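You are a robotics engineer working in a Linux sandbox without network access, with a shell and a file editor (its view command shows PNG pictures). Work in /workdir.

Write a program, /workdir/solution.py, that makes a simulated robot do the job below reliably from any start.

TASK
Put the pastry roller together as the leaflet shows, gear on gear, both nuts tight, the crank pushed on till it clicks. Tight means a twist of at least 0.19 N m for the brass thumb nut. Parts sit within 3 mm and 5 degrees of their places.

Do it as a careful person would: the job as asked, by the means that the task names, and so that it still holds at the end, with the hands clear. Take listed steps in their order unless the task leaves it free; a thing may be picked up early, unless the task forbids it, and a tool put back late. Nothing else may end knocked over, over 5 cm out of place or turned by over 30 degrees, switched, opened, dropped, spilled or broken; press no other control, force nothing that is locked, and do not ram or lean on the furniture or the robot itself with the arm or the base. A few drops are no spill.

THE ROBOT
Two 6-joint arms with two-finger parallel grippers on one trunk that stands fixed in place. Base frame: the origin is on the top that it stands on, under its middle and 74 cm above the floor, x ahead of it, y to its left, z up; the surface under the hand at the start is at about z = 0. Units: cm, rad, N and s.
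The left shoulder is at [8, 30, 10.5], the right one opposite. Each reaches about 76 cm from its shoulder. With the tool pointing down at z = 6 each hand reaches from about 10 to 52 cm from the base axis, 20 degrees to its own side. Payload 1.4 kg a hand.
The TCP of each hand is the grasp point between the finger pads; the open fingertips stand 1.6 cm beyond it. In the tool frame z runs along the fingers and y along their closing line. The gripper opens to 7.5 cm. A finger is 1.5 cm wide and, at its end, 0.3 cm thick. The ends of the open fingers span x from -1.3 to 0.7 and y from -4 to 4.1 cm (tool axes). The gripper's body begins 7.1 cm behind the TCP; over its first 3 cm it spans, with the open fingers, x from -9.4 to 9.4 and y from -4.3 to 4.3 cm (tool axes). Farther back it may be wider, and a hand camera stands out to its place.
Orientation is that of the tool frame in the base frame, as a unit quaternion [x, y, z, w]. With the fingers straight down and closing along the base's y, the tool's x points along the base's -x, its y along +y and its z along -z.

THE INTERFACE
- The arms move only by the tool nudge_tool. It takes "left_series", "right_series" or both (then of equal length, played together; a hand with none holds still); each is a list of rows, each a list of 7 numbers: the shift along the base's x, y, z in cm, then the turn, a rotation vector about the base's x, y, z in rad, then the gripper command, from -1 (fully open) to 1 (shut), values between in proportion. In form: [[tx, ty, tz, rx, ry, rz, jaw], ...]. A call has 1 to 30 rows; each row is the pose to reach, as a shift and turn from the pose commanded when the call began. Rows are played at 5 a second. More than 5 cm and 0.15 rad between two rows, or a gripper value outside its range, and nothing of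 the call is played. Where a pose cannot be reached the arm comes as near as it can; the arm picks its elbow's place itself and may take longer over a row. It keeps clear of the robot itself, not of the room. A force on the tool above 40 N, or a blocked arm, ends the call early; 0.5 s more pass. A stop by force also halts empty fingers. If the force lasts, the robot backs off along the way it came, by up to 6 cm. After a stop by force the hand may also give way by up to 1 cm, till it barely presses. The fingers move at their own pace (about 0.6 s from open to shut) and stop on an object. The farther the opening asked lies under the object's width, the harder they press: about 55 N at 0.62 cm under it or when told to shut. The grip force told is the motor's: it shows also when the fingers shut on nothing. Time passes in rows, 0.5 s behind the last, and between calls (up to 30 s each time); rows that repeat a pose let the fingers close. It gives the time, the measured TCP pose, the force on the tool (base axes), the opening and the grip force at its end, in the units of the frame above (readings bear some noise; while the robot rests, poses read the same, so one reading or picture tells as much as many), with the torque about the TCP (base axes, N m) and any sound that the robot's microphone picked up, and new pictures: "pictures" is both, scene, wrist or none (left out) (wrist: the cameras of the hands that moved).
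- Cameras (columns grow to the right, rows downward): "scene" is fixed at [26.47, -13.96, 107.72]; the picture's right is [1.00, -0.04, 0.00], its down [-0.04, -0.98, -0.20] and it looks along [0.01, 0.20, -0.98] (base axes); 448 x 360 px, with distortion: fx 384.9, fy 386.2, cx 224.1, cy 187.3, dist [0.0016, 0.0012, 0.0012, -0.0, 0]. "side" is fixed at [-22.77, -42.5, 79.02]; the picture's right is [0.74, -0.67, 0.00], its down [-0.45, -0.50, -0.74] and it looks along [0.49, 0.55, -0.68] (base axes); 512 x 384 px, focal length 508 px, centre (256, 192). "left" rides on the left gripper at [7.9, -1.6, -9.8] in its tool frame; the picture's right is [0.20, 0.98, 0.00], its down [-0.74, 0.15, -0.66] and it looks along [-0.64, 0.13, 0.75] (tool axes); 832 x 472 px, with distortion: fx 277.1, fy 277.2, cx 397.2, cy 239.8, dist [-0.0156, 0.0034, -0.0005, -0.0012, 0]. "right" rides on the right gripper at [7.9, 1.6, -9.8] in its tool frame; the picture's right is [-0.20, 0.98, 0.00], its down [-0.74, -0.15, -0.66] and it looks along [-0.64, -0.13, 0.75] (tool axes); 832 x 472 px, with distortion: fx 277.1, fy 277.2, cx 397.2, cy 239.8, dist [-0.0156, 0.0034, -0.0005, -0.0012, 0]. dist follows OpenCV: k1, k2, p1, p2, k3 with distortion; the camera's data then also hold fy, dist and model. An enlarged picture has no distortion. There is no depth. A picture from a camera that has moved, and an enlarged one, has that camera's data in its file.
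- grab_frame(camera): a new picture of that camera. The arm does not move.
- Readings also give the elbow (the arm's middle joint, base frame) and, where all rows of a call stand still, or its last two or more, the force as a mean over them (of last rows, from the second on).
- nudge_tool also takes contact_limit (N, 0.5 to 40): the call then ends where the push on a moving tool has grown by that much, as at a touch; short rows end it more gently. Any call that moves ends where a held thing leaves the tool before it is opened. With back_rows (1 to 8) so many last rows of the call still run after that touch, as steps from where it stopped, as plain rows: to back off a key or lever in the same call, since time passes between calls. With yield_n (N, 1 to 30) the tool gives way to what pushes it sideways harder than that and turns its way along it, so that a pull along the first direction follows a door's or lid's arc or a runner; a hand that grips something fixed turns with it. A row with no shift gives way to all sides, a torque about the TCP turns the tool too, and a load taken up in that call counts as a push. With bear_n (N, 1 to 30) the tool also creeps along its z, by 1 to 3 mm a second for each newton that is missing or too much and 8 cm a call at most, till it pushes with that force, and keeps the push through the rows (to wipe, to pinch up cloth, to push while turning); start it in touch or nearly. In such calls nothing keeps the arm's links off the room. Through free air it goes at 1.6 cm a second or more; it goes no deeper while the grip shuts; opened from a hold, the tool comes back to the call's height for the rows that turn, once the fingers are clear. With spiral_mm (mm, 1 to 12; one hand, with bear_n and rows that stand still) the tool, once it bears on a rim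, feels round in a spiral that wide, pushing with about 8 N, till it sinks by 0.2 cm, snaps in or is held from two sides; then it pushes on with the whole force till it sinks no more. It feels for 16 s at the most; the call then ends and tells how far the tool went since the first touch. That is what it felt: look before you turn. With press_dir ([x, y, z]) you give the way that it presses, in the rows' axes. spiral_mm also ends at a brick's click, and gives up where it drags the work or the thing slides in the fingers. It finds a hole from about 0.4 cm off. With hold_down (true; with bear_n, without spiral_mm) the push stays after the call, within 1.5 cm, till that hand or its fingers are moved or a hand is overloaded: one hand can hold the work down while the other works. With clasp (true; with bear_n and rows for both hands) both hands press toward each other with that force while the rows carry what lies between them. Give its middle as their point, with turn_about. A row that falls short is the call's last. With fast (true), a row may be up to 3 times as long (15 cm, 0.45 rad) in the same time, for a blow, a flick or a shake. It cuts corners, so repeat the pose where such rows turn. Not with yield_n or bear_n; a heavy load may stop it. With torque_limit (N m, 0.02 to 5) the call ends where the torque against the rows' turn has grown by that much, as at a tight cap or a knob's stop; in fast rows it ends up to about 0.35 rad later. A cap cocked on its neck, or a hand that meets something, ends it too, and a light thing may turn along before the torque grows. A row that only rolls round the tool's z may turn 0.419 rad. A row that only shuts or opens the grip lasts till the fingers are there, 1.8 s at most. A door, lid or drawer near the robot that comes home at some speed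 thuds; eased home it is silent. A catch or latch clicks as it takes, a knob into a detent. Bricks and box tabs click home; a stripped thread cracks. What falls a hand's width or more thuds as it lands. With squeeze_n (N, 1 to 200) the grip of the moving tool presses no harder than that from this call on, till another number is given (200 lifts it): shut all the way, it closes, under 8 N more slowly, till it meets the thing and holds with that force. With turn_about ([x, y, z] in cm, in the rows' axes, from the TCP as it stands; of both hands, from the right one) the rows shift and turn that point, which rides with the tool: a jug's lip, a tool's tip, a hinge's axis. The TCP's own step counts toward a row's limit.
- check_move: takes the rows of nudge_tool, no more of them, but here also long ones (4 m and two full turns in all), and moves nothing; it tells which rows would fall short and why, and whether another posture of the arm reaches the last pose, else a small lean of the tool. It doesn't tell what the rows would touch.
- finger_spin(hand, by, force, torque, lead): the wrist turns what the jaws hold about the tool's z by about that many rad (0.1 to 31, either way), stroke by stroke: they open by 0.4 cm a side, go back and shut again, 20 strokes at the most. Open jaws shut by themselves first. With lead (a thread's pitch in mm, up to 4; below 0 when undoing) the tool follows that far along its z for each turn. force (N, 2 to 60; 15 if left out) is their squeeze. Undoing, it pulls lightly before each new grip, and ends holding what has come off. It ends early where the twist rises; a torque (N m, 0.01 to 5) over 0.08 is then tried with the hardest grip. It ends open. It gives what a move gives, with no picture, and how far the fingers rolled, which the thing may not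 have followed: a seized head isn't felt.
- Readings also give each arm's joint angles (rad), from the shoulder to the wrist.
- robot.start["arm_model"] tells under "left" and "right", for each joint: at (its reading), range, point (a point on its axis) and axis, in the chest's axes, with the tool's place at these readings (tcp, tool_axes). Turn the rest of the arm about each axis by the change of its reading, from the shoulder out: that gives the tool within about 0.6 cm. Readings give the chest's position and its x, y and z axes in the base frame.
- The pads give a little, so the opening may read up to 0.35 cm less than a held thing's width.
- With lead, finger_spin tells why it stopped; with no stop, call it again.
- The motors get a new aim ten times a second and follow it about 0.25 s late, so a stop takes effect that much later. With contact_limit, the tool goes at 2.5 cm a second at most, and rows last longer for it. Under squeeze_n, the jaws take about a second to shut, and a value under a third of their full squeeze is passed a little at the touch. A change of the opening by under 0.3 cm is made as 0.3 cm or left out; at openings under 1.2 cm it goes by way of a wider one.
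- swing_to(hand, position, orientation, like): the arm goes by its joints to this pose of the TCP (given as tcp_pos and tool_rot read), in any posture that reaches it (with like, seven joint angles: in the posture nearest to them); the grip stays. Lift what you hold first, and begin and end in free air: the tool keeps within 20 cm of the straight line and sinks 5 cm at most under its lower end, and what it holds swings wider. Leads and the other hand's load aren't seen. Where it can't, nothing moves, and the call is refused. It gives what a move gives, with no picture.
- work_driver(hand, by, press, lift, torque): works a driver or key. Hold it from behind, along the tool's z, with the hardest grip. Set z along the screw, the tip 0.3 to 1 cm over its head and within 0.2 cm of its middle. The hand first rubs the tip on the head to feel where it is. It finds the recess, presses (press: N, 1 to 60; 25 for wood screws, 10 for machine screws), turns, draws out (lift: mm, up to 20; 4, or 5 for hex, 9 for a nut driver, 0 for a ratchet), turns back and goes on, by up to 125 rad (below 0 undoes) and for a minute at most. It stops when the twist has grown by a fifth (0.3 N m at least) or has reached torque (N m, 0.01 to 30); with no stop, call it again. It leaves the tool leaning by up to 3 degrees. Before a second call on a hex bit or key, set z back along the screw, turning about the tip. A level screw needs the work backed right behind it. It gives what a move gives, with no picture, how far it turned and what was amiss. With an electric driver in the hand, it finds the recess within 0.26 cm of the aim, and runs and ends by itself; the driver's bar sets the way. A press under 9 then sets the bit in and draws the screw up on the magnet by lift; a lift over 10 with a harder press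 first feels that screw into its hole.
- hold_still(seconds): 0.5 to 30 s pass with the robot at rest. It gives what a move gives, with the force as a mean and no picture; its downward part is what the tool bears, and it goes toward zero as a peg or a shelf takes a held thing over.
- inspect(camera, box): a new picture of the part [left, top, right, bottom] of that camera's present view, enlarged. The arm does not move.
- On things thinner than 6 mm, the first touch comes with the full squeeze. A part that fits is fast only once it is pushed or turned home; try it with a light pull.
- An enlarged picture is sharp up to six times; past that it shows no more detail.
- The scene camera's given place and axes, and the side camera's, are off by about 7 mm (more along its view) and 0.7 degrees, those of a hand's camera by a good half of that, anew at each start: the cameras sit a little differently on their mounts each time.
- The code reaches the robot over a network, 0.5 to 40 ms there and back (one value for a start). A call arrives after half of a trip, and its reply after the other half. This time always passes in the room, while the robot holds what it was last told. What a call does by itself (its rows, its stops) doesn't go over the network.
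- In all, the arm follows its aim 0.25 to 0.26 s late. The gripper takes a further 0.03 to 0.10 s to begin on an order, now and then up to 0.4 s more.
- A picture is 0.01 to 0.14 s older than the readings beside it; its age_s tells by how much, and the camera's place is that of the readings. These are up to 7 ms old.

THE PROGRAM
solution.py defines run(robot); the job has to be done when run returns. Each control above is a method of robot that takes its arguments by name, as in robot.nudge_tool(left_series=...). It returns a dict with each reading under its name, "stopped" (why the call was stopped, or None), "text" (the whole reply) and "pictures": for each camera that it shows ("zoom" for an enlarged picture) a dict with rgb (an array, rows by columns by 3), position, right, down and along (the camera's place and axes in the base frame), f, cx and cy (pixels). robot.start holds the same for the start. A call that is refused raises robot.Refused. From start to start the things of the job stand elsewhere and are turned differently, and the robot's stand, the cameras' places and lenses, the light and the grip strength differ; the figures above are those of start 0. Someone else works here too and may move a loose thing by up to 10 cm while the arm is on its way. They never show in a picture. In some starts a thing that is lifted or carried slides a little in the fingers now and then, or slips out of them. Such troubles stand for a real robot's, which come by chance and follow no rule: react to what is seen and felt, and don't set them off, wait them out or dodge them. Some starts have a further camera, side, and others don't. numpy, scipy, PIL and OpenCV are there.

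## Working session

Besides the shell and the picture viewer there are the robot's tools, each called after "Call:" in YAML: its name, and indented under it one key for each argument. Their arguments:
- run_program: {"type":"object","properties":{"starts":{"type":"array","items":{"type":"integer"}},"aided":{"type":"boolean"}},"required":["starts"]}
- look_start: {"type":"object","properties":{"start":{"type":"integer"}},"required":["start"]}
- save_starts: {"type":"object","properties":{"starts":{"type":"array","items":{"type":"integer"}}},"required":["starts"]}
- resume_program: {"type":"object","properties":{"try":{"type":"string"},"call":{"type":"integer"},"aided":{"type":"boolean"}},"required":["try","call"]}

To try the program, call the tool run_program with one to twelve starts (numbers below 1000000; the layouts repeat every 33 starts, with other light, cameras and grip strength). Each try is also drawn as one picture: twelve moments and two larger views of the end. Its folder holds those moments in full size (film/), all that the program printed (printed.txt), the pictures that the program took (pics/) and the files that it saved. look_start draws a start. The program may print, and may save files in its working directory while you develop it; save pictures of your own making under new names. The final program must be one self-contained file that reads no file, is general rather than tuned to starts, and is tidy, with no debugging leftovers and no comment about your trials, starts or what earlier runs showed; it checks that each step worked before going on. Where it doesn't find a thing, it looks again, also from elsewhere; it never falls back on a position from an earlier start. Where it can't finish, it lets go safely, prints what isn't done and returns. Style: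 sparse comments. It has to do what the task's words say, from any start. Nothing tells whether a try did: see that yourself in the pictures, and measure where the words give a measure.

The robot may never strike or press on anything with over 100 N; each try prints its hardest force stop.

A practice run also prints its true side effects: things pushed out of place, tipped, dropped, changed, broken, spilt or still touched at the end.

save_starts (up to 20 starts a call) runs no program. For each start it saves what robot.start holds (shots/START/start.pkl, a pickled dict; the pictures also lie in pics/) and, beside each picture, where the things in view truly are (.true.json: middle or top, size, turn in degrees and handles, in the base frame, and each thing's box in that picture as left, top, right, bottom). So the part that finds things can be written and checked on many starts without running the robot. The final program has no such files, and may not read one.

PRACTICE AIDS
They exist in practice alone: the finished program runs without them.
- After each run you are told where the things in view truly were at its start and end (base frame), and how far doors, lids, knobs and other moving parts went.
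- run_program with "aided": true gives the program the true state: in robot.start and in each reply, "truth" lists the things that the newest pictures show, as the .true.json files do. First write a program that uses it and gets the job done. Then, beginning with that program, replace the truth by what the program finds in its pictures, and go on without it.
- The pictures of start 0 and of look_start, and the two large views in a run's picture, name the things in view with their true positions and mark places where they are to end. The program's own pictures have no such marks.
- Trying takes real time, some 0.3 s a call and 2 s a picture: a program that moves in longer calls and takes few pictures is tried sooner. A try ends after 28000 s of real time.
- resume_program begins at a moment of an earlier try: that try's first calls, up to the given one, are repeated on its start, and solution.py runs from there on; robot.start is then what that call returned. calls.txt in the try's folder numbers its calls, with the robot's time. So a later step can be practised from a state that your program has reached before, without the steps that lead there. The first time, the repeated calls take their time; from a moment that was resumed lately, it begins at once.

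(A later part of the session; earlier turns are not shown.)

```bash
cd /workdir && cat src/1_geometry.py src/2_model.py src/3_shapes.py
```

```text
"""Assembles the pastry roller. Units: cm, rad, N. Poses are 4x4 matrices."""
import functools
import heapq
import itertools

import cv2
import numpy as np
from scipy.optimize import least_squares
from scipy.sparse.csgraph import dijkstra
from scipy.spatial import ConvexHull
from scipy.spatial.transform import Rotation

X, Y, Z = AXES = np.eye(3)
DEG = np.pi / 180


class Failed(Exception):
    """A step did not work."""


# ---------------------------------------------------------------- geometry

def rot(vector):
    vector = np.array(vector, float)
    return Rotation.from_rotvec(vector.reshape(-1, 3)).as_matrix().reshape(vector.shape + (3,))


def rotvec(R):
    return Rotation.from_matrix(R).as_rotvec()


def pose(R=AXES, p=(0, 0, 0)):
    R, p = np.asarray(R), np.asarray(p)
    T = np.zeros(np.broadcast_shapes(R.shape[:-2], p.shape[:-1]) + (4, 4))
    T[..., :3, :3], T[..., :3, 3], T[..., 3, 3] = R, p, 1
    return T


def shift(*p):
    return pose(AXES, p[0] if len(p) == 1 else p)


def turn(axis, angle):
    return pose(rot(np.multiply.outer(angle, axis)))


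def flat(x, y, yaw, z=0.0):
    return pose(rot(np.multiply.outer(yaw, Z)), np.stack(np.broadcast_arrays(x, y, z), -1))


def inv(T):
    return np.linalg.inv(T)


def apply(T, points):
    return points @ np.swapaxes(T[..., :3, :3], -1, -2) + T[..., None, :3, 3]


def twist(T):
    return np.concatenate([T[..., :3, 3], rotvec(T[..., :3, :3])], -1)


def untwist(d):
    return pose(rot(d[..., 3:]), d[..., :3])


def heading(T):
    return np.arctan2(T[..., 1, 0], T[..., 0, 0])


def wrap(angle):
    return (angle + np.pi) % (2 * np.pi) - np.pi


def norm(v):
    return np.linalg.norm(v, axis=-1)


def unit(v):
    return v / (norm(v)[..., None] + 1e-12)


def thinned(array, most):
    return array[np.linspace(0, len(array) - 1, min(most, len(array))).astype(int)]


def batches(array, size):
    return [array[first:first + size] for first in range(0, len(array), size)]


def between(A, B, share):
    """Poses on the straight way from A to B."""
    share = np.asarray(share, float)[..., None]
    R = rot(share * rotvec(B[:3, :3] @ A[:3, :3].T)) @ A[:3, :3]
    return pose(R, A[:3, 3] + share * (B[:3, 3] - A[:3, 3]))


def shortest_way(nodes, free):
    """The shortest way from node 0 to node 1 whose legs are all free, or None."""
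    lengths, free = norm(nodes[:, None] - nodes) ** 1.2 + 0.3, functools.cache(free)
    for _ in range(300):
        onward, way = dijkstra(lengths, indices=1, return_predecessors=True)[1], [0]
        if onward[0] < 0:
            break
        while way[-1] != 1:
            way.append(onward[way[-1]])
        blocked = next((leg for leg in sorted(zip(way, way[1:]), key=min) if not free(*sorted(leg))), None)
        if blocked is None:
            return nodes[way]
        lengths[blocked] = lengths[blocked[::-1]] = np.inf
    return None


# -------------------------------------------------------------- kinematics

JOINT_AXES = np.array([Z, Y, Y, Y, Z, X])
LINKS = np.array([[0, 0, 0], [2, 0, 10.5], [0, 0, 26.4], [24.5, 0, 6], [7.4, 0, 0], [0, 0, 0]])
FLANGE = pose(np.array([-Z, Y, X]).T, (16.63, 0, -4.4))
LOW = np.array([-2.5, -1.536, -1.536, -1.536, -1.536, -2.059])
HIGH = np.array([2.5, 2.059, 1.483, 1.536, 1.536, 2.059])
STIFFNESS = np.array([8000, 8000, 8000, 1000, 1000, 1000.0])
FRICTION_LAG = np.array([4, 7, 9, 7, 7.5, 8]) * 1e-3
FLEX = np.array([0, 0.8, 1, 5, 14, 7]) * 1e-5
HOME = pose(rot(np.pi * Y), (33.6, 0, 11.5))  # here the tool's position is read rightly
ERROR_MEANS = np.r_[0, 0.005, -0.002, np.zeros(7), -0.017, np.zeros(7)]  # joint offsets, stand, camera mount
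ERROR_SIZES = np.r_[[0.007] * 3, [0.05] * 3, [2] * 3, 0.004, 0.007, 0.001, [0.4] * 3, [0.005] * 3]


def chain(stand, q):
    """The poses of the six joints and of the tool."""
    T, poses = stand, []
    for i in range(6):
        T = T @ pose(rot(q[..., i, None] * JOINT_AXES[i]), LINKS[i])
        poses.append(T)
    return np.stack(poses + [T @ FLANGE], -3)


def forward(stand, q):
    return chain(stand, q)[..., 6, :, :]


def inverse(stand, T):
    """Joint angles for a tool pose; out of reach gives angles beyond the limits."""
    F = inv(stand) @ T @ inv(FLANGE)
    w = F[..., :3, 3]
    yaw = np.arctan2(w[..., 1], w[..., 0])
    M = rot(-yaw[..., None] * Z) @ F[..., :3, :3]
    pitch = np.arctan2(-M[..., 2, 0], M[..., 0, 0])
    pitch = wrap(pitch - 1) + 1
    r = norm(w[..., :2]) - LINKS[1, 0] - LINKS[4, 0] * np.cos(pitch)
    z = w[..., 2] - LINKS[1, 2] + LINKS[4, 0] * np.sin(pitch)
    upper, fore = norm(LINKS[2]), norm(LINKS[3])
    bend = np.arccos(np.clip((r * r + z * z - upper ** 2 - fore ** 2) / (2 * upper * fore), -1, 1))
    shoulder = np.arctan2(r, z) - np.arctan2(fore * np.sin(bend), upper + fore * np.cos(bend))
    elbow = np.where(bend > 0, bend - np.arctan2(LINKS[3, 0], LINKS[3, 2]), -3)
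    return np.stack([yaw, shoulder, elbow, pitch - shoulder - elbow, np.arcsin(np.clip(M[..., 1, 0], -1, 1)),
                     np.arctan2(-M[..., 1, 2], M[..., 1, 1])], -1)


def jacobian(links, point):
    axes = np.einsum('...jab,jb->...ja', links[..., :6, :3, :3], JOINT_AXES)
    arms = point[..., None, :] - links[..., :6, :3, 3]
    return np.swapaxes(np.concatenate([np.cross(axes, arms), axes], -1), -1, -2)


def gravity_torque(links):
    torque = 0
    for link, point, weight in ((1, LINKS[2], 12), (2, LINKS[3], 10), (6, (-3.5, 0, -11), 10)):
        centre = apply(links[..., link, :, :], np.array([point]))[..., 0, :]
        torque = torque - weight * jacobian(links, centre)[..., 2, :] * (np.arange(6) <= link)
    return torque


# ------------------------------------------------------------------ shapes

DIRECTIONS = unit(np.array([p for p in itertools.product(np.linspace(-1, 1, 6), repeat=3) if np.abs(p).max() == 1]))


class Model:
    """A union of convex solids with sampled edges and surface, for seeing and for keeping clear."""

    def __init__(self, spacing, colour=None, halo=0.05, contour=False):
        self.spacing, self.colour, self.halo, self.contour, self.bevel = spacing, colour, halo, contour, 0.0
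        self.solids, self.corners, self.edges, self.skin, self.colours = [], [], [], [], []

    def _line(self, a, b, n1, n2, radius=0.0):
        n = int(norm(b - a) / self.spacing + 1.37)
        points = a + (np.arange(n)[:, None] + 0.5) / n * (b - a)
        self.edges.append(np.hstack([points, np.tile(np.r_[unit(b - a), n1, n2, radius], (n, 1))]))

    def _solid(self, corners, colour):
        hull = ConvexHull(corners)
        planes = hull.equations[np.unique(hull.equations.round(4) + 0.0, axis=0, return_index=True)[1]]
        self.solids.append(planes)
        self.corners.append(corners)
        triangles = corners[hull.simplices]
        area = norm(np.cross(triangles[:, 1] - triangles[:, 0], triangles[:, 2] - triangles[:, 0])) / 2
        random = np.random.default_rng(len(self.solids))
        picks = random.choice(len(area), int(area.sum() / (2.5 * self.spacing) ** 2) + 4, p=area / area.sum())
        points = np.einsum('nk,nkd->nd', random.dirichlet(np.ones(3), len(picks)), triangles[picks])
        self.skin.append(np.hstack([points, hull.equations[picks, :3]]))
        self.colours += [colour or self.colour or ''] * len(picks)
        return planes

    def convex(self, corners, colour=None):
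        corners = np.array(corners, float)
        planes = self._solid(corners, colour)
        on = np.abs(corners @ planes[:, :3].T + planes[:, 3]) < 1e-5
        for i, j in itertools.combinations(range(len(planes)), 2):
            ends = corners[on[:, i] & on[:, j]]
            if len(ends) > 1 and planes[i, :3] @ planes[j, :3] < 0.97:
                self._line(ends[0], ends[-1], planes[i, :3], planes[j, :3])
        return self

    def box(self, xs, ys, zs, colour=None):
        return self.convex(list(itertools.product(xs, ys, zs)), colour)

    def ring(self, centre, normal, radius, hole=True):
        n = int(2 * np.pi * radius / self.spacing + 10.37)
        out = spokes(normal, n)
        normal = np.tile(normal, (n, 1))
        self.edges.append(np.c_[centre + radius * out, np.cross(normal, out), normal,
                                normal if hole else out, np.zeros(n)])
        return self

    def rod(self, a, b, radius, colour=None):
        a, b = np.array(a, float), np.array(b, float)
        axis = unit(b - a)
        self._solid(np.vstack([end + radius * spokes(axis, 16) for end in (a, b)]), colour)
        for end, side in ((a, -1), (b, 1)):
            self.ring(end, side * axis, radius, hole=False)
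            self._line(a, b, 0 * axis, 0 * axis, side * radius)
        return self

    def add(self, other, T, play=False):
        """Adds another model; of one with play along x, only those edges that run along x."""
        R = T[:3, :3].T
        self.solids += [planes @ inv(T) for planes in other.solids]
        self.corners += [apply(T, corners) for corners in other.corners]
        edges = other.edges[np.abs(other.edges[:, 3]) > 0.999] if play else other.edges
        edges = thinned(edges, int(len(edges) * other.spacing / self.spacing / (1 + 1.5 * play)))
        self.edges.append(np.c_[apply(T, edges[:, :3]), edges[:, 3:12] @ np.kron(AXES, R), edges[:, 12]])
        self.skin.append(np.c_[apply(T, other.skin[:, :3]), other.skin[:, 3:] @ R])
        self.colours, self.bevel = [*self.colours, *other.colours], max(self.bevel, other.bevel)
        return self

    def gathered(self):
        self.planes, self.edges, self.skin = map(np.vstack, (self.solids, self.edges, self.skin))
        self.firsts, self.colours = np.cumsum([0] + [len(s) for s in self.solids[:-1]]), np.array(self.colours)
        points = np.vstack([self.edges[self.edges[:, 12] == 0, :3], self.skin[:, :3]])
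        self.low, self.high = points.min(0), points.max(0)
        self.centre, self.radius = (self.low + self.high) / 2, norm(self.high - self.low) / 2
        self.points = points[np.unique(np.round(points / max(0.5, self.spacing)), axis=0, return_index=True)[1]]
        return self

    def done(self, bevel=0.0):
        """Drops the samples that lie within the union and draws sharp edges in by the bevel."""
        edges, self.bevel = self.gathered().edges, bevel
        point, n1, n2 = edges[:, :3], edges[:, 6:9], edges[:, 9:12]
        keep = np.ones(len(edges), bool)
        for a, b in ((n1, n2), (n2, n1)):
            beyond = unit(b - a * np.sum(a * b, 1, keepdims=True))
            keep &= self.distance(point + 0.03 * beyond - 0.002 * a) > 0
            keep &= self.distance(point + 0.03 * a) > 0
        sharp = np.sum(n1 * n2, 1) < 0.999
        edges[sharp, :3] -= bevel * (n1 + n2)[sharp]
        outside = self.distance(self.skin[:, :3] + 0.02 * self.skin[:, 3:]) > 0
        self.edges, self.skin, self.colours = edges[keep | ~sharp | (edges[:, 12] != 0)], self.skin[outside], self.colours[outside]
        return self.gathered()

    def probes(self):
        """Some edge points and some skin points, each with the DIRECTIONS from which it is in sight."""
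        eyes = self.centre + (10 + 2 * self.radius) * DIRECTIONS
        edges, skin = thinned(self.edges, 600), thinned(self.skin, 300)
        open_edges = [~self.hides(eye, outline(edges, eye)[0], -0.03 - self.bevel) for eye in eyes]
        open_skin = [~self.hides(eye, skin[:, :3], -0.03) for eye in eyes]
        return (edges, np.transpose(open_edges)), (skin, thinned(self.colours, 300), np.transpose(open_skin))

    def distance(self, points):
        heights = (some @ self.planes[:, :3].T + self.planes[:, 3] for some in batches(points, 4000))
        return np.concatenate([np.maximum.reduceat(h, self.firsts, -1).min(-1) for h in heights])

    def hides(self, eye, points, grow):
        """Whether the line of sight to each point passes through the model."""
        start = self.planes[:, :3] @ eye + self.planes[:, 3] - grow
        rate = (points - eye) @ self.planes[:, :3].T + 1e-9
        crossing = -start / rate
        enter = np.maximum.reduceat(np.where(rate < 0, crossing, 0), self.firsts, -1)
        leave = np.minimum.reduceat(np.where(rate > 0, crossing, 1), self.firsts, -1)
        return (np.maximum(enter, 0) < np.minimum(leave, 1)).any(-1)


def spokes(axis, n):
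    first = unit(np.cross(axis, AXES[np.argmin(np.abs(axis))]))
    return rot(np.outer(np.arange(n) * 2 * np.pi / n, axis)) @ first


def outline(edges, eyes, contour=False):
    """Edge points as seen from each eye, and whether they face it."""
    point, tangent, radius = edges[:, :3], edges[:, 3:6], edges[:, 12:]
    view = eyes[..., None, :] - point
    across = view - tangent * np.sum(view * tangent, -1, keepdims=True)
    away = norm(across)[..., None] + 1e-6
    lean = np.clip(radius / away, -1, 1)
    point = point + radius / away * (lean * across + np.sqrt(1 - lean ** 2) * np.cross(tangent, across))
    one, other = np.sum(view * edges[:, 6:9], -1) > 0, np.sum(view * edges[:, 9:12], -1) > 0
    return point, (one ^ other if contour else one | other) | (radius[:, 0] != 0)


def depth_into(model, points, most):
    """For each set of points, the least distance to a model, up to most."""
    near = np.all((points > model.low - most) & (points < model.high + most), -1)
    distances = np.full(near.shape, float(most))
    if near.any():
        distances[near] = np.minimum(model.distance(points[near]), most)
    return distances.min(-1)


def clearance(movers, obstacles, most=2.0, floor=True):
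    """For each pose of the movers (model, poses), the gap to the obstacles (model, pose) and the table."""
    gaps = np.full(len(movers[0][1]), float(most))
    for model, poses in movers:
        centres = apply(poses, model.centre[None])[:, 0]
        if floor:
            gaps = np.minimum(gaps, (model.points @ poses[:, 2, :3].T + poses[:, 2, 3]).min(0))
        for other, T in obstacles:
            close = (other.distance(apply(inv(T), centres)) < model.radius + most) & (gaps > -0.3)
            for near in batches(np.flatnonzero(close), 100):
                M = inv(T) @ poses[near]
                gaps[near] = np.minimum.reduce([gaps[near], depth_into(other, apply(M, model.points), most),
                                                depth_into(model, apply(inv(M), other.points), most)])
    return gaps


# The frame's own axes: x toward the crank, y away from the feed table.
CHEEK, SLOT, POST_TOP, STUD_TOP, STUD = 8.5, 2.0, 12.9, 15.35, 4.5
FEET, TRAY_FLOOR = 0.3, 0.4


def frame_model():
    m = Model(0.3, 'green').box((-10.5, 10.5), (-7, 7), (0, 1.2))
    for side in (-1, 1):
        x = side * CHEEK
        m.box((x - 0.8, x + 0.8), (-1.4, 5.4), (1, 5.9))
        m.rod((x, -0.5, 12.5), (x, -0.5, 14.2), 0.29, 'steel').rod((x, STUD, 12.5), (x, STUD, 15.3), 0.28, 'steel')
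        for k in (-1, 1):
            m.box((x - 0.8, x + 0.8), (SLOT + 1.3 * k, SLOT + 3.4 * k), (5.8, POST_TOP))
            m.box((5 * side + 0.26 * k, 5 * side + 0.63 * k), (-6.37, -1.63), (1, 2.23))
            m.box((5 * side - 0.63, 5 * side + 0.63), (2 * k - 4, 2.37 * k - 4), (1, 2.23))
    return m.done(0.04)


def block_model(colour, height, notch):
    m = Model(0.12, colour)
    for xs, y in (((-1.35, -0.86), 1.7), ((-0.87, 0.87), 1.26), ((0.86, 1.35), 1.7)):
        m.box(xs, (-y, y), (0, height - notch))
        for k in (-1, 1) if notch else ():
            m.box(xs, (0.56 * k, y * k), (height - notch - 0.01, height))
    return m.done(0.02)


def roller_model(end):
    m = Model(0.25, 'steel').rod((-6.85, 0, 0), (6.85, 0, 0), 1.8).rod((-7.05, 0, 0), (7.05, 0, 0), 1.6)
    return m.rod((-11.02, 0, 0), (end, 0, 0), 0.49).rod((-11, 0, 0), (-10.2, 0, 0), 1.85, 'black').done()


def crank_model():
    m = Model(0.12, 'green').rod((0, 0, 0), (2.35, 0, 0), 1.1).box((1.77, 2.27), (0, 4.95), (-0.62, 0.62))
    m.rod((2.82, 4.41, 0), (6.63, 4.41, 0), 1.1, 'wood').rod((2.43, 4.41, 0), (7.04, 4.41, 0), 0.7, 'wood')
    return m.ring(0 * X, -X, 0.68).done()


def tray_model(length, width):
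    m = Model(0.8, 'steel').box((-length, length), (-width, width), (0, TRAY_FLOOR))
    for k in (-1, 1):
        m.box((k * length, k * (length - 0.6)), (-width, width), (0.1, 1.2))
        m.box((-length, length), (k * width, k * (width - 0.6)), (0.1, 1.2))
    return m.done()


@functools.cache
def fingers_model(opening):
    """Both fingers in the tool's frame."""
    m = Model(0.3, 'black', halo=0.12, contour=True)
    cuts = ((1.6, (-0.61, 0.62), (0, 0.27)), (-1.09, (-2.93, 0.62), (0.065, 0.76)),
            (-4, (-4.78, 0.64), (0.135, 1.95)), (-7.1, (-9.3, 0.72), (0.2, 3.1)))
    for side in (-1, 1):
        faces = [[(x, side * (opening / 2 + y), z) for x in xs for y in ys] for z, xs, ys in cuts]
        for near, far in zip(faces, faces[1:]):
            m.convex(near + far)
    m.done()
    m.edges = m.edges[m.edges[:, 2] > -3.8]
    return m


def camera_model(mount):
    m = Model(0.8).rod((-3, 0, -12), mount[:3, 3] - 1.2 * mount[:3, 2], 0.6)
    return m.convex(apply(mount, np.array(list(itertools.product((-1.4, 1.4), (-1.4, 1.4), (-2.7, 0)))))).done()


PALM = Model(0.8, halo=0.4).box((-9.4, 1), (-4.3, 4.3), (-8.8, -7.1)).box((-9.2, -6), (-2, 2), (-11.2, -8))
PALM.rod((-4.4, 0, -8), (-4.4, 0, -20), 3.3).box((-9.4, 1), (-4.3, 4.3), (-7.2, -6.25)).done()
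FRAME = frame_model()
BEARING = block_model('brass', 1.8, 1.12)
SPACER = block_model('black', 3.8, 1.1)
PRESSURE = block_model('red', 1.44, 0)
CAP = Model(0.12, 'green').box((-0.9, 0.9), (-3.5, 3.5), (0, 1.1))
CAP.ring(2.5 * Y + 1.1 * Z, Z, 0.37).ring(-2.5 * Y + 1.1 * Z, Z, 0.37).done(0.01)
NUT = Model(0.1, 'brass').rod((0, 0, 0.5), (0, 0, 1.6), 1.275).rod((0, 0, 0), (0, 0, 0.6), 0.7)
NUT.ring(1.6 * Z, Z, 0.33).done()
LONG_ROLLER, SHORT_ROLLER = roller_model(12.4), roller_model(10.0)
AXLE_END = Model(0.1).rod((10.4, 0, 0), (12.4, 0, 0), 0.49).done()
PEGS = Model(0.5).box((-6, -3), (-2, 2), (-1.8, -0.9)).box((3, 6), (-2, 2), (-1.8, -0.9)).done()  # round a roller
FEED_TABLE = Model(0.2).box((-6, 6), (-2.1, 2.1), (6.5, 7.5), 'grey')
FEED_TABLE.box((-5.2, -4.8), (-1.93, 1.93), (0, 6.6)).box((4.8, 5.2), (-1.93, 1.93), (0, 6.6)).done(0.01)
CRANK = crank_model()
ARM_LINKS = {0: Model(1.5).rod((0, 0, 0), (0, 0, 14), 5).done(),
             1: Model(1.5).rod((0, 0, 0), (0, 0, 29), 4.2).done(),
             2: Model(1.5).rod((1, 0, 6), (26.5, 0, 6), 3.8).rod((0, 0, -2), (3, 0, 8), 5).done(),
             3: Model(1.2).rod((7.4, 0, -3.4), (7.4, 0, 6.5), 3.3).rod((0, 0, 0), (7.4, 0, 3), 3.6).done()}
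TRUNK = Model(1.5).rod((0.5, 0, 0), (0.5, 0, 6), 4.8).rod((0.5, 0, 6), (-20, 0, 60), 2.5)
TRUNK.box((2.3, 9.7), (20, 40), (0, 2)).box((2.3, 9.7), (-40, -20), (0, 2)).done()
FAR_SIDE = Model(3).convex([(x, y, z) for x, z in ((50, 0), (70, 0), (68, 28)) for y in (-70, 70)]).done()
UNSEEN = Model(3).box((17, 70), (-70, 70), (0, 16)).box((47, 70), (-70, 70), (0, 26)).done()


def turns(axis, degrees):
    return turn(axis, np.array(degrees) * DEG)


def grips(yaws, spot, leans=range(-30, 31, 10)):
    """Tool poses from above. spot: where the fingertips pinch, toward the camera and up."""
    return np.array([turn(Z, yaw * DEG) @ shift(-spot[0], 0, spot[1]) @ turn(Y, np.pi + lean * DEG) @ shift(0, 0, -1)
                     for yaw in yaws for lean in leans])


def pinches(point, axis, width, shallow=0.0):
    """Tool poses all round a closing axis through a point, each with the width between the fingers."""
    angles = np.add.outer(range(0, 360, 90), (-38, -20, 0, 20, 38)).ravel()
    first = pose(np.array([np.cross(axis, spokes(axis, 1)[0]), axis, spokes(axis, 1)[0]]).T, point)
    tools = first @ turns(Y, angles) @ turns(Z, (0, 180))[:, None] @ shift(0, 0, -1 - shallow)
    return [(tool, width) for tool in np.vstack(tools)]


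def resting(model, poses):
    """The poses, each raised or lowered till the model stands on z = 0."""
    return shift(-apply(poses, np.vstack(model.corners))[..., 2].min(-1)[..., None] * Z) @ poses


class Kind:
    """A sort of thing. anchor: a point of a telling colour; period: of its turn about z; rests: how it lies."""

    def __init__(self, name, model, colour, anchor, step, period, rests=(0,)):
        self.name, self.model, self.colour, self.anchor, self.step = name, model, colour, anchor, step
        self.period, self.rests, self.falls = period, resting(model, turns(X, rests)), []

    def handled(self, width, grips, twins, weight=0.3):
        """width: between the fingers; twins: turns that leave it as good in its seat."""
        self.width, self.grips, self.twins, self.weight = width, grips, twins, weight
        return self

    def tipping(self, about_x, about_y, *pinches):
        """How else it can lie after a fall, and how it can be taken then."""
        self.falls = [resting(self.model, turn(axis, angle * DEG))
                      for axis, angles in ((X, about_x), (Y, about_y)) for angle in angles]
        self.pinches, self.spans = map(np.array, zip(*itertools.chain(*pinches)))
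        return self

    def apart(self, A, B):
        """About how far the surface moves from one pose to the other, symmetry aside."""
        M = inv(A) @ B
        swing = abs((heading(M) + self.period / 2) % self.period - self.period / 2) if self.period else 0
        return norm(apply(M, self.model.centre[None])[0] - self.model.centre) + self.model.radius * (
            swing + norm(M[:3, 2] - Z))


class Thing:
    def __init__(self, kind, T, score=0.0):
        self.kind, self.model, self.pose, self.score = kind, kind.model, T, score
        self.seat, self.lost = None, False

    @property
    def centre(self):
        return apply(self.pose, self.model.centre[None])[0]

    @property
    def points(self):
        return apply(self.pose, self.model.points)

    @property
    def tipped(self):
        return len(self.kind.falls) > 0 and self.pose[2, 2] < 0.9

    def covers(self, spots, margin=0.3):
        """Whether spots lie within its footprint."""
        sides = ConvexHull(self.points[:, :2]).equations
        return (spots[..., :2] @ sides[:, :2].T + sides[:, 2]).max(-1) < margin


def block_kind(name, model, colour, anchor, spot, middle, shallow, falls=(90, 180)):
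    holds = grips((90, 270), spot, range(-30, 41, 10))
    return Kind(name, model, colour, anchor, 0.4, np.pi).handled(2.7, holds, HALF_TURNS).tipping(
        falls, (90,), pinches(middle * Z, X, 2.7, shallow), pinches(middle * Z, Y, 3.4, shallow))


def roller_kind(name, model):
    holds = np.vstack([grips((0, 180), (ahead, -0.4), range(-20, 21, 10)) for ahead in (0, 2.8)])
    return Kind(name, model, 'black', (-10.6, 0, 0.8), 0.5, 2 * np.pi).handled(
        3.6, holds, turns(X, range(-30, 31, 10)), 3)


HALF_TURNS = turns(Z, (0, 180))
KINDS = {kind.name: kind for kind in (
    Kind('frame', FRAME, 'green', (0, 0, 1.2), 1.2, 2 * np.pi),
    Kind('narrow tray', tray_model(15, 11), 'steel', (0, 0, 0.4), 1.5, np.pi),
    Kind('wide tray', tray_model(15, 14), 'steel', (0, 0, 0.4), 1.5, np.pi),
    block_kind('bearing', BEARING, 'brass', (0, 0.9, 1.4), (0.63, 1.1), 0.9, 0.3),
    block_kind('spacer', SPACER, 'black', (0, 0, 2.5), (0.2, 2.3), 1.6, 0),
    block_kind('pressure block', PRESSURE, 'red', (0, 0, 1.1), (0.1, 1.25), 0.72, 0.5, (90,)),
    roller_kind('long roller', LONG_ROLLER),
    roller_kind('short roller', SHORT_ROLLER),
    Kind('feed table', FEED_TABLE, 'grey', (0, 0, 7.3), 0.8, np.pi)
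    .handled(4.2, np.vstack([grips((0, 180), (ahead, 6.3)) for ahead in (0, 2.5)]), HALF_TURNS, 1)
    .tipping((91.5, 180), (), *[pinches((0, y, 7), Z, 1.0) for y in (-0.8, 0.8)],
             *[pinches((x, 0, 1.5), X, 0.4) for x in (-5, 5)]),
    Kind('cap', CAP, 'green', (0, 0, 0.9), 0.4, np.pi)
    .handled(1.8, grips((90, 270), (0.1, 0.95)), HALF_TURNS)
    .tipping((), (90,), pinches(0.55 * Z, Y, 7.0, 0.65), pinches(0.55 * Z, X, 1.8, 0.65)),
    Kind('nut', NUT, 'brass', (0.7, 0, 1.3), 0.3, 0)
    .handled(2.56, grips(range(0, 360, 30), (0, 0.9), [-14]), turns(Z, range(0, 360, 15)))
    .tipping((40, 90, 180), (), *[pinches(1.05 * Z, axis, 2.56, 0.55) for axis in rot(np.outer((0, 1, 2), Z)) @ X]),
    Kind('crank', CRANK, 'green', (1.2, 0, 0.5), 0.4, 2 * np.pi, (0, 180))
    .handled(2.2, np.vstack(shift(4.7, 4.4, 0) @ turns(X, (0, 180))[:, None] @ grips((0, 180), (0, 0))),
             turns(X, range(0, 360, 15))))}


class Seat:
    """A part's place in the frame's axes. It enters depth cm out, and the fingers fit in as far as release cm out."""

    def __init__(self, name, place, depth, release=0.0, out=Z):
        self.kind, self.pose, self.depth, self.release = KINDS[name], shift(place), depth, release
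        self.out, self.wait = out, 3.4 if self.kind.width == 2.7 else 1.5


def pair(name, y, z, entry, release=0.0):
    return [Seat(name, (side * CHEEK, y, z), entry - z, release) for side in (-1, 1)]


SEATS = [Seat('feed table', (0, -4, 1.2), 1.03), *pair('bearing', SLOT, 5.9, POST_TOP, 1.8),
         Seat('long roller', (0, SLOT, 7.07), POST_TOP + 0.5 - 7.07), *pair('spacer', SLOT, 7.7, POST_TOP),
         Seat('short roller', (0, SLOT, 10.9), POST_TOP + 0.5 - 10.9), *pair('pressure block', SLOT, 11.5, POST_TOP, 0.8),
         *pair('cap', SLOT, 12.94, STUD_TOP), *pair('nut', STUD, 14.04, STUD_TOP, 0.55),
         Seat('crank', (10.7, SLOT, 7.07), 1.6, out=X)]
```

```bash
cd /workdir && cat src/4_vision.py
```

```text
# ------------------------------------------------------------------ vision

COLOURS = {
    'green': lambda r, g, b: (g - r - 0.12) / 0.12,
    'red': lambda r, g, b: (r - g - 0.3) / 0.15,
    'brass': lambda r, g, b: np.maximum((g - b - 0.26) / 0.15, np.minimum((g - 5.3) / 0.15, 0.7)),
    'wood': lambda r, g, b: (r - b - 0.22) / 0.12,
    'black': lambda r, g, b: (4.65 - np.maximum(r, g)) / 0.25,
    'grey': lambda r, g, b: np.minimum((0.11 + b - (r + g) / 2) / 0.13, (0.22 - np.abs(r - g)) / 0.1) * (g > 4.3),
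    'steel': lambda r, g, b: np.minimum((0.24 - np.abs(r - b)) / 0.1, (0.22 - np.abs(r - g)) / 0.1),
}


class Picture:
    """An undistorted picture with its camera. hand and blockers: (model, pose) pairs that hide things."""

    def __init__(self, data, camera=None, hand=(), white=(1, 1, 1)):
        self.rgb = (data['rgb'] * (np.mean(white) / np.array(white))).astype(np.float32)
        self.f = np.array([data['f'], data.get('fy', data['f'])])
        self.c = np.array([data['cx'], data['cy']])
        if data.get('dist') is not None:
            K = np.array([[self.f[0], 0, self.c[0] - 0.5], [0, self.f[1], self.c[1] - 0.5], Z])
            maps = cv2.initUndistortRectifyMap(K, np.array(data['dist'], float), None, K,
                                               self.rgb.shape[1::-1], cv2.CV_32FC1)
            self.rgb = cv2.remap(self.rgb, *maps, cv2.INTER_CUBIC, borderMode=cv2.BORDER_REPLICATE).clip(0)
        if camera is None:
            u, _, v = np.linalg.svd(np.array([data['right'], data['down'], data['along']]).T)
            camera = pose(u @ v, data['position'])
        self.camera, self.hand, self.blockers, self.explained = camera, list(hand), [], []
        self.size = np.array(self.rgb.shape[1::-1])
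        self.cache = {}

    def project(self, points):
        """Pixels of points given in the camera's frame."""
        return self.f * points[..., :2] / np.maximum(points[..., 2:], 1) + self.c

    def inside(self, pixels, border=3):
        return np.all((pixels > border) & (pixels < self.size - border), -1)

    def scale(self, point):
        """Pixels per cm at a point."""
        return self.f[0] / max(4, apply(inv(self.camera), point[None])[0, 2])

    def layer(self, kind, level):
        """A map of the picture, shrunk by 2 ** level."""
        if (kind, level) not in self.cache:
            if kind == 'rgb':
                size = np.round(self.size / 2 ** level).astype(int)
                image = cv2.GaussianBlur(cv2.resize(self.rgb, size, interpolation=cv2.INTER_AREA), (0, 0), 0.7)
            elif kind == 'edges':
                image = np.log(self.layer('rgb', level) + 25)
                slope = cv2.Sobel(image, -1, 1, 0) / 4 + 1j * cv2.Sobel(image, -1, 0, 1) / 4
                doubled = np.sum(slope ** 2, -1)
                doubled /= np.abs(doubled) + 0.08 ** 2
                image = cv2.GaussianBlur(np.dstack([doubled.real, doubled.imag]).astype(np.float32), (0, 0), 0.9)
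            elif kind == 'open':
                image = np.ones(self.layer('rgb', level).shape[:2], np.float32)
                for model, T in self.hand + self.explained:
                    for corners in model.corners[:1 if model is PALM else None]:
                        pixels = self.project(apply(inv(self.camera) @ T, corners)) / 2 ** level
                        cv2.fillConvexPoly(image, cv2.convexHull(pixels.astype(np.int32)), 0)
                image = cv2.erode(image, np.ones((5, 5) if self.explained else (3, 3)))
            else:
                image = COLOURS[kind](*np.moveaxis(np.log(self.layer('rgb', level) + 10), -1, 0)).clip(0, 1)
            self.cache[kind, level] = image
        return self.cache[kind, level]

    def explain(self, things):
        """Keeps what the picture shows of these things from counting as a sign of others."""
        self.explained = [(thing.model, thing.pose) for thing in things]
        self.cache.pop(('open', 1), None)

    def sample(self, kind, level, pixels):
        image = self.layer(kind, level)
        at = (pixels * (np.array(image.shape[1::-1]) / self.size) - 0.5).astype(np.float32)
        values = cv2.remap(image, at.reshape(len(at), -1, 2), None, cv2.INTER_LINEAR,
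                           borderMode=cv2.BORDER_REPLICATE)
        return values.reshape(pixels.shape[:-1] + image.shape[2:])

    def hidden(self, points):
        """Whether a blocker stands before points of the base frame."""
        hidden, eye = np.zeros(len(points), bool), self.camera[:3, 3]
        for model, T in self.hand + self.blockers:
            own = apply(inv(T), np.vstack([eye, points]))
            rays = own[1:] - own[0]
            along = np.clip(rays @ (model.centre - own[0]) / np.sum(rays ** 2, 1), 0, 1)
            near = ~hidden & (norm(own[0] + along[:, None] * rays - model.centre) < model.radius + 0.2)
            if near.any():
                hidden[near] = model.hides(own[0], own[1:][near], model.halo)
        return hidden

    def visible(self, model, T):
        """The edge points of a model that can be seen, with their tangents, in its own frame."""
        eye = (inv(T) @ self.camera)[:3, 3]
        points, seen = outline(model.edges, eye, model.contour)
        local = apply(inv(self.camera) @ T, points)
        seen &= self.inside(self.project(local)) & (local[:, 2] > 2)
        seen[seen] = ~model.hides(eye, points[seen], -0.02 - model.bevel)
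        seen[seen] = ~self.hidden(apply(T, points[seen]))
        return points[seen], model.edges[seen, 3:6]

    def normals(self, M, points, tangents):
        """Pixels and picture normals of edge points; M takes them to the camera's frame."""
        pixels = self.project(apply(M, points))
        along = unit(self.project(apply(M, points + 0.01 * tangents)) - pixels)
        return pixels, np.stack([-along[..., 1], along[..., 0]], -1)

    def nearest_edges(self, pixels, normals, reach):
        """How far along each normal the likeliest edge lies, in pixels, and how clear it is."""
        level = int(np.clip(np.log2(reach / 3.5), 0, 4))
        step = 2.0 ** level
        offsets = np.arange(-np.ceil(reach / step) - 2, np.ceil(reach / step) + 2.1, 0.5) * step
        sideways = np.array([-1.5, 0, 1.5])[:, None] * step * (normals[:, None, ::-1] * [1, -1])
        profile = self.sample('rgb', level, (pixels[:, None] + offsets[:, None] * normals[:, None])[:, :, None]
                              + sideways[:, None]).mean(2)
        slope = norm(profile[:, 4:] - profile[:, :-4])
        contrast = (slope / (profile[:, 2:-2].mean(-1) + 25))[:, 1:-1]
        before, here, after, offsets = slope[:, :-2], slope[:, 1:-1], slope[:, 2:], offsets[3:-3]
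        merit = ((here >= before) & (here > after)) * np.sqrt(contrast.clip(0, 0.5)) * np.exp(-(offsets / reach) ** 2)
        best = np.arange(len(pixels)), merit.argmax(1)
        fine = (before - after)[best] / np.minimum((before - 2 * here + after)[best], -1e-6)
        clear = np.clip((contrast[best] - 0.04) / 0.15, 0, 1) * (merit[best] > 0)
        return offsets[best[1]] + 0.25 * step * fine, clear


def edge_equations(picture, model, T, reach):
    """Linear equations for a step of the pose that brings its edges onto the picture's."""
    points, tangents = picture.visible(model, T)
    if len(points) < 8:
        return None
    M = inv(picture.camera) @ T
    pixels, normals = picture.normals(M, points, tangents)
    local = apply(M, points)
    scale = picture.f[0] / np.median(local[:, 2])
    reach = max(2.0, reach * scale)
    misses, clear = picture.nearest_edges(pixels, normals, reach)
    pull = np.c_[normals, -np.sum(normals * local[:, :2], 1) / local[:, 2]] * picture.f[0] / local[:, 2:] @ M[:3, :3]
    noise = np.hypot(max(0.35, reach / 8), 0.008 * scale)
    return np.c_[pull, np.cross(points, pull)] / noise, misses / noise, clear * min(1, 40 / len(points))


def fit(pictures, model, T, spread, reach, prior=None):
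    """Pulls a model onto the edges of pictures. spread is the covariance about the prior pose.

    Returns the pose, what the pictures told of it (an information matrix) and the share of edges found."""
    prior, belief = T if prior is None else prior, np.linalg.inv(spread)
    finest = 2 / max(p.scale(apply(T, model.centre[None])[0]) for p in pictures)
    told, found = np.zeros((6, 6)), 0.0
    for reach in np.geomspace(max(reach, finest), finest, 3 + int(2.2 * np.log2(max(1, reach / finest)))):
        rows = [e for e in (edge_equations(p, model, T, reach) for p in pictures) if e]
        if not rows:
            return T, told * 0, 0.0
        J, misses, clear = map(np.concatenate, zip(*rows))
        off, step = twist(inv(prior) @ T), np.zeros(6)
        for width in (6, 4, 3, 2, 2, 2):
            weights = clear / (1 + ((misses - J @ step) / width) ** 2) ** 2
            told = J.T * weights @ J
            step = np.linalg.solve(told + belief, J.T * weights @ misses - belief @ off)
        T = T @ untwist(step)
        found = weights.sum() / sum(min(40, len(r[1])) for r in rows)
    return T, told, found


def spread_of(shifts, turns, centre=(0, 0, 0), axes=AXES):
    """Covariance of a pose from standard deviations along and about given axes through a centre."""
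    A = np.kron(np.eye(2), axes)
    A[:3, 3:] = np.cross(centre, axes.T).T
    return A @ np.diag(np.r_[np.ones(3) * shifts, np.ones(3) * turns] ** 2) @ A.T


def weight_of(told, shifts, turns):
    """Scales a pose's error to units of its noise: that of the fit, and some more."""
    return np.linalg.cholesky(inv(inv(told + 0.1 * np.eye(6)) + spread_of(shifts, turns))).T


def evidence(picture, model, poses, blur, samples=160):
    """For each pose: how well edges and colours agree, and the share of the model that is in view."""
    edges, open_edges = (thinned(a, samples) for a in model.probes[0])
    skin, colours, open_skin = (thinned(a, samples // 2) for a in model.probes[1])
    seen = inv(picture.camera) @ poses
    centres = apply(seen, model.centre[None])[:, 0]
    near = picture.inside(picture.project(centres), -model.radius * picture.f[0] / norm(centres)[:, None])
    near, results = np.flatnonzero(near & (centres[:, 2] > 3)), np.zeros((3, len(poses)))
    if not len(near):
        return results
    level = int(np.clip(np.log2(blur * picture.f[0] / np.median(centres[near, 2])), 0, 4))
    for picks in batches(near, 50000 // samples):
        M = seen[picks]
        eyes = inv(M)[:, :3, 3]
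        direction = ((eyes - model.centre) @ DIRECTIONS.T).argmax(1)
        points, facing = outline(edges, eyes, model.contour)
        facing &= open_edges.T[direction]
        pixels, n = picture.normals(M, points, edges[:, 3:6])
        weights = facing * picture.inside(pixels) * picture.sample('open', 1, pixels)
        field = picture.sample('edges', level, pixels)
        agree = field[..., 0] * (n[..., 0] ** 2 - n[..., 1] ** 2) + field[..., 1] * 2 * n[..., 0] * n[..., 1]
        edge = np.sum(agree * weights, 1) / np.maximum(weights.sum(1), 0.6 * facing.sum(1) + 1)
        in_view = weights.sum(1) / (facing.sum(1) + 1e-6)
        pixels = picture.project(apply(M, skin[:, :3]))
        facing = open_skin.T[direction] & (colours != '')
        weights, shade = facing * picture.inside(pixels) * picture.sample('open', 1, pixels), 0
        for colour in set(colours) - {''}:
            shade = shade + np.sum((picture.sample(colour, level, pixels) * weights)[:, colours == colour], 1)
        results[:, picks] = edge, shade / np.maximum(weights.sum(1), 0.6 * facing.sum(1) + 1), in_view
    return results


def merit(pictures, model, poses, blur, samples=160):
    edge, shade, in_view = np.moveaxis([evidence(p, model, poses, blur, samples) for p in pictures], 1, 0)
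    sharpness = np.array([1 / norm(poses[:, :3, 3] - p.camera[:3, 3]) for p in pictures])
    return np.average(edge + 0.4 * shade, 0, (in_view * sharpness) ** 2 + 1e-12)


def capture(pictures, model, T, spread, blur, tries=600, samples=160):
    """Random search about a pose, narrowing on what looks best."""
    random, mean, belief = np.random.default_rng(0), np.zeros(6), np.linalg.inv(spread)
    for share in (1, 0.8, 0.6, 0.45, 0.35):
        steps = mean + random.normal(size=(tries, 6)) @ np.linalg.cholesky(spread).T
        steps[0] = mean
        merits = merit(pictures, model, T @ untwist(steps), blur * share, samples)
        best = steps[np.argsort(0.002 * np.sum(steps @ belief * steps, 1) - merits)[:tries // 25]]
        mean, spread = best[0], np.cov(best.T) * 0.7 + spread * 0.08
    return T @ untwist(mean)


def grid(xs, ys, step):
    return np.array(list(itertools.product(np.arange(*xs, step), np.arange(*ys, step))))


def beside(things, model, poses):
    """Those poses of a model that leave room for the things."""
    for thing in things:
        near = np.flatnonzero(norm(poses[:, :3, 3] - thing.centre) < thing.model.radius + 2 * model.radius)
        points = apply(inv(poses[near]), thinned(thing.points, 60))
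        inside = np.all((points > model.low + 0.4) & (points < model.high - 0.4), -1)
        poses = np.delete(poses, near[inside.any(1)], 0)
    return poses


def search(pictures, kind, region, most, floor, taken=(), rests=None):
    """The likeliest distinct poses of a kind of thing in a region, best first. floor gives the height of spots."""
    spots, poses = grid(*region, kind.step), []
    for thing in taken:
        spots = spots[~thing.covers(spots, 0)]
    spots = np.c_[spots, np.zeros(len(spots)) + floor(spots)]
    for rest in kind.rests if rests is None else rests:
        anchor = apply(rest, np.array([kind.anchor]))[0]
        shade, seen = 0, 0.2
        for picture in pictures:
            local = apply(inv(picture.camera), spots + anchor * Z)
            pixels = picture.project(local)[:, None]
            weight = (picture.inside(pixels) * picture.sample('open', 1, pixels))[:, 0] * (local[:, 2] > 3)
            shade, seen = shade + weight * picture.sample(kind.colour, 0, pixels)[:, 0], seen + weight
        picks = [i for i in np.argsort(-shade / seen)[:2000] if shade[i] > 0.15 * seen[i]]
        period = kind.period if abs(rest[2, 2]) > 0.9 else 2 * np.pi
        yaws = np.linspace(0, period, int(period * kind.model.radius / kind.step / 1.3) + 1, endpoint=False)
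        poses += [shift(spots[picks]) @ turn(Z, yaw) @ shift(-anchor * [1, 1, 0]) @ rest for yaw in yaws if picks]
    poses, best = beside(taken, kind.model, np.vstack(poses)) if poses else [], []
    if not len(poses):
        return best
    for samples, blur, keep in ((60, 0.9, 1500), (160, 0.6, 300)):
        poses = poses[np.argsort(-merit(pictures, kind.model, poses, blur * kind.step, samples))[:keep]]
    for T in poses:
        if len(best) < most and all(kind.apart(T, other) > 2.5 * kind.step for other in best):
            best.append(T)
    return best


def lying(T, shifts, yaw, height=0.25, tilt=0.7 * DEG):
    """The covariance of a thing that lies on a level top."""
    return spread_of((shifts, shifts, height), (tilt, tilt, yaw), axes=T[:3, :3].T)


def locate(pictures, kind, region, most, floor, taken=(), rests=None, blur=0.3, tilt=0.3 * DEG):
    """Things of a kind in a region, each with a score, best first."""
    things = []
    for picture in pictures:
        picture.explain([thing for thing in taken if thing.model.radius < 15])
    for start in search(pictures, kind, region, most, floor, taken, rests):
        uneven = np.ptp(floor(apply(start, kind.model.points))) / kind.model.radius / 2
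        spread = lying(start, kind.step, 1.5 * kind.step / kind.model.radius, 0.15, tilt + min(uneven, 2 * DEG))
        T = capture(pictures, kind.model, start, spread, 2 * blur, 200)
        T, _, found = fit(pictures, kind.model, T, spread, blur)
        score = found + merit(pictures, kind.model, T[None], blur, 300)[0]
        if len(beside(taken, kind.model, T[None])):
            things.append(Thing(kind, T, score - 0.3 * max(0, abs(T[2, 3] - start[2, 3]) - 0.5)))
    return sorted(things, key=lambda thing: -thing.score)


def around(points, margin):
    return np.c_[points.min(0) - margin, points.max(0) + margin][:2]
```

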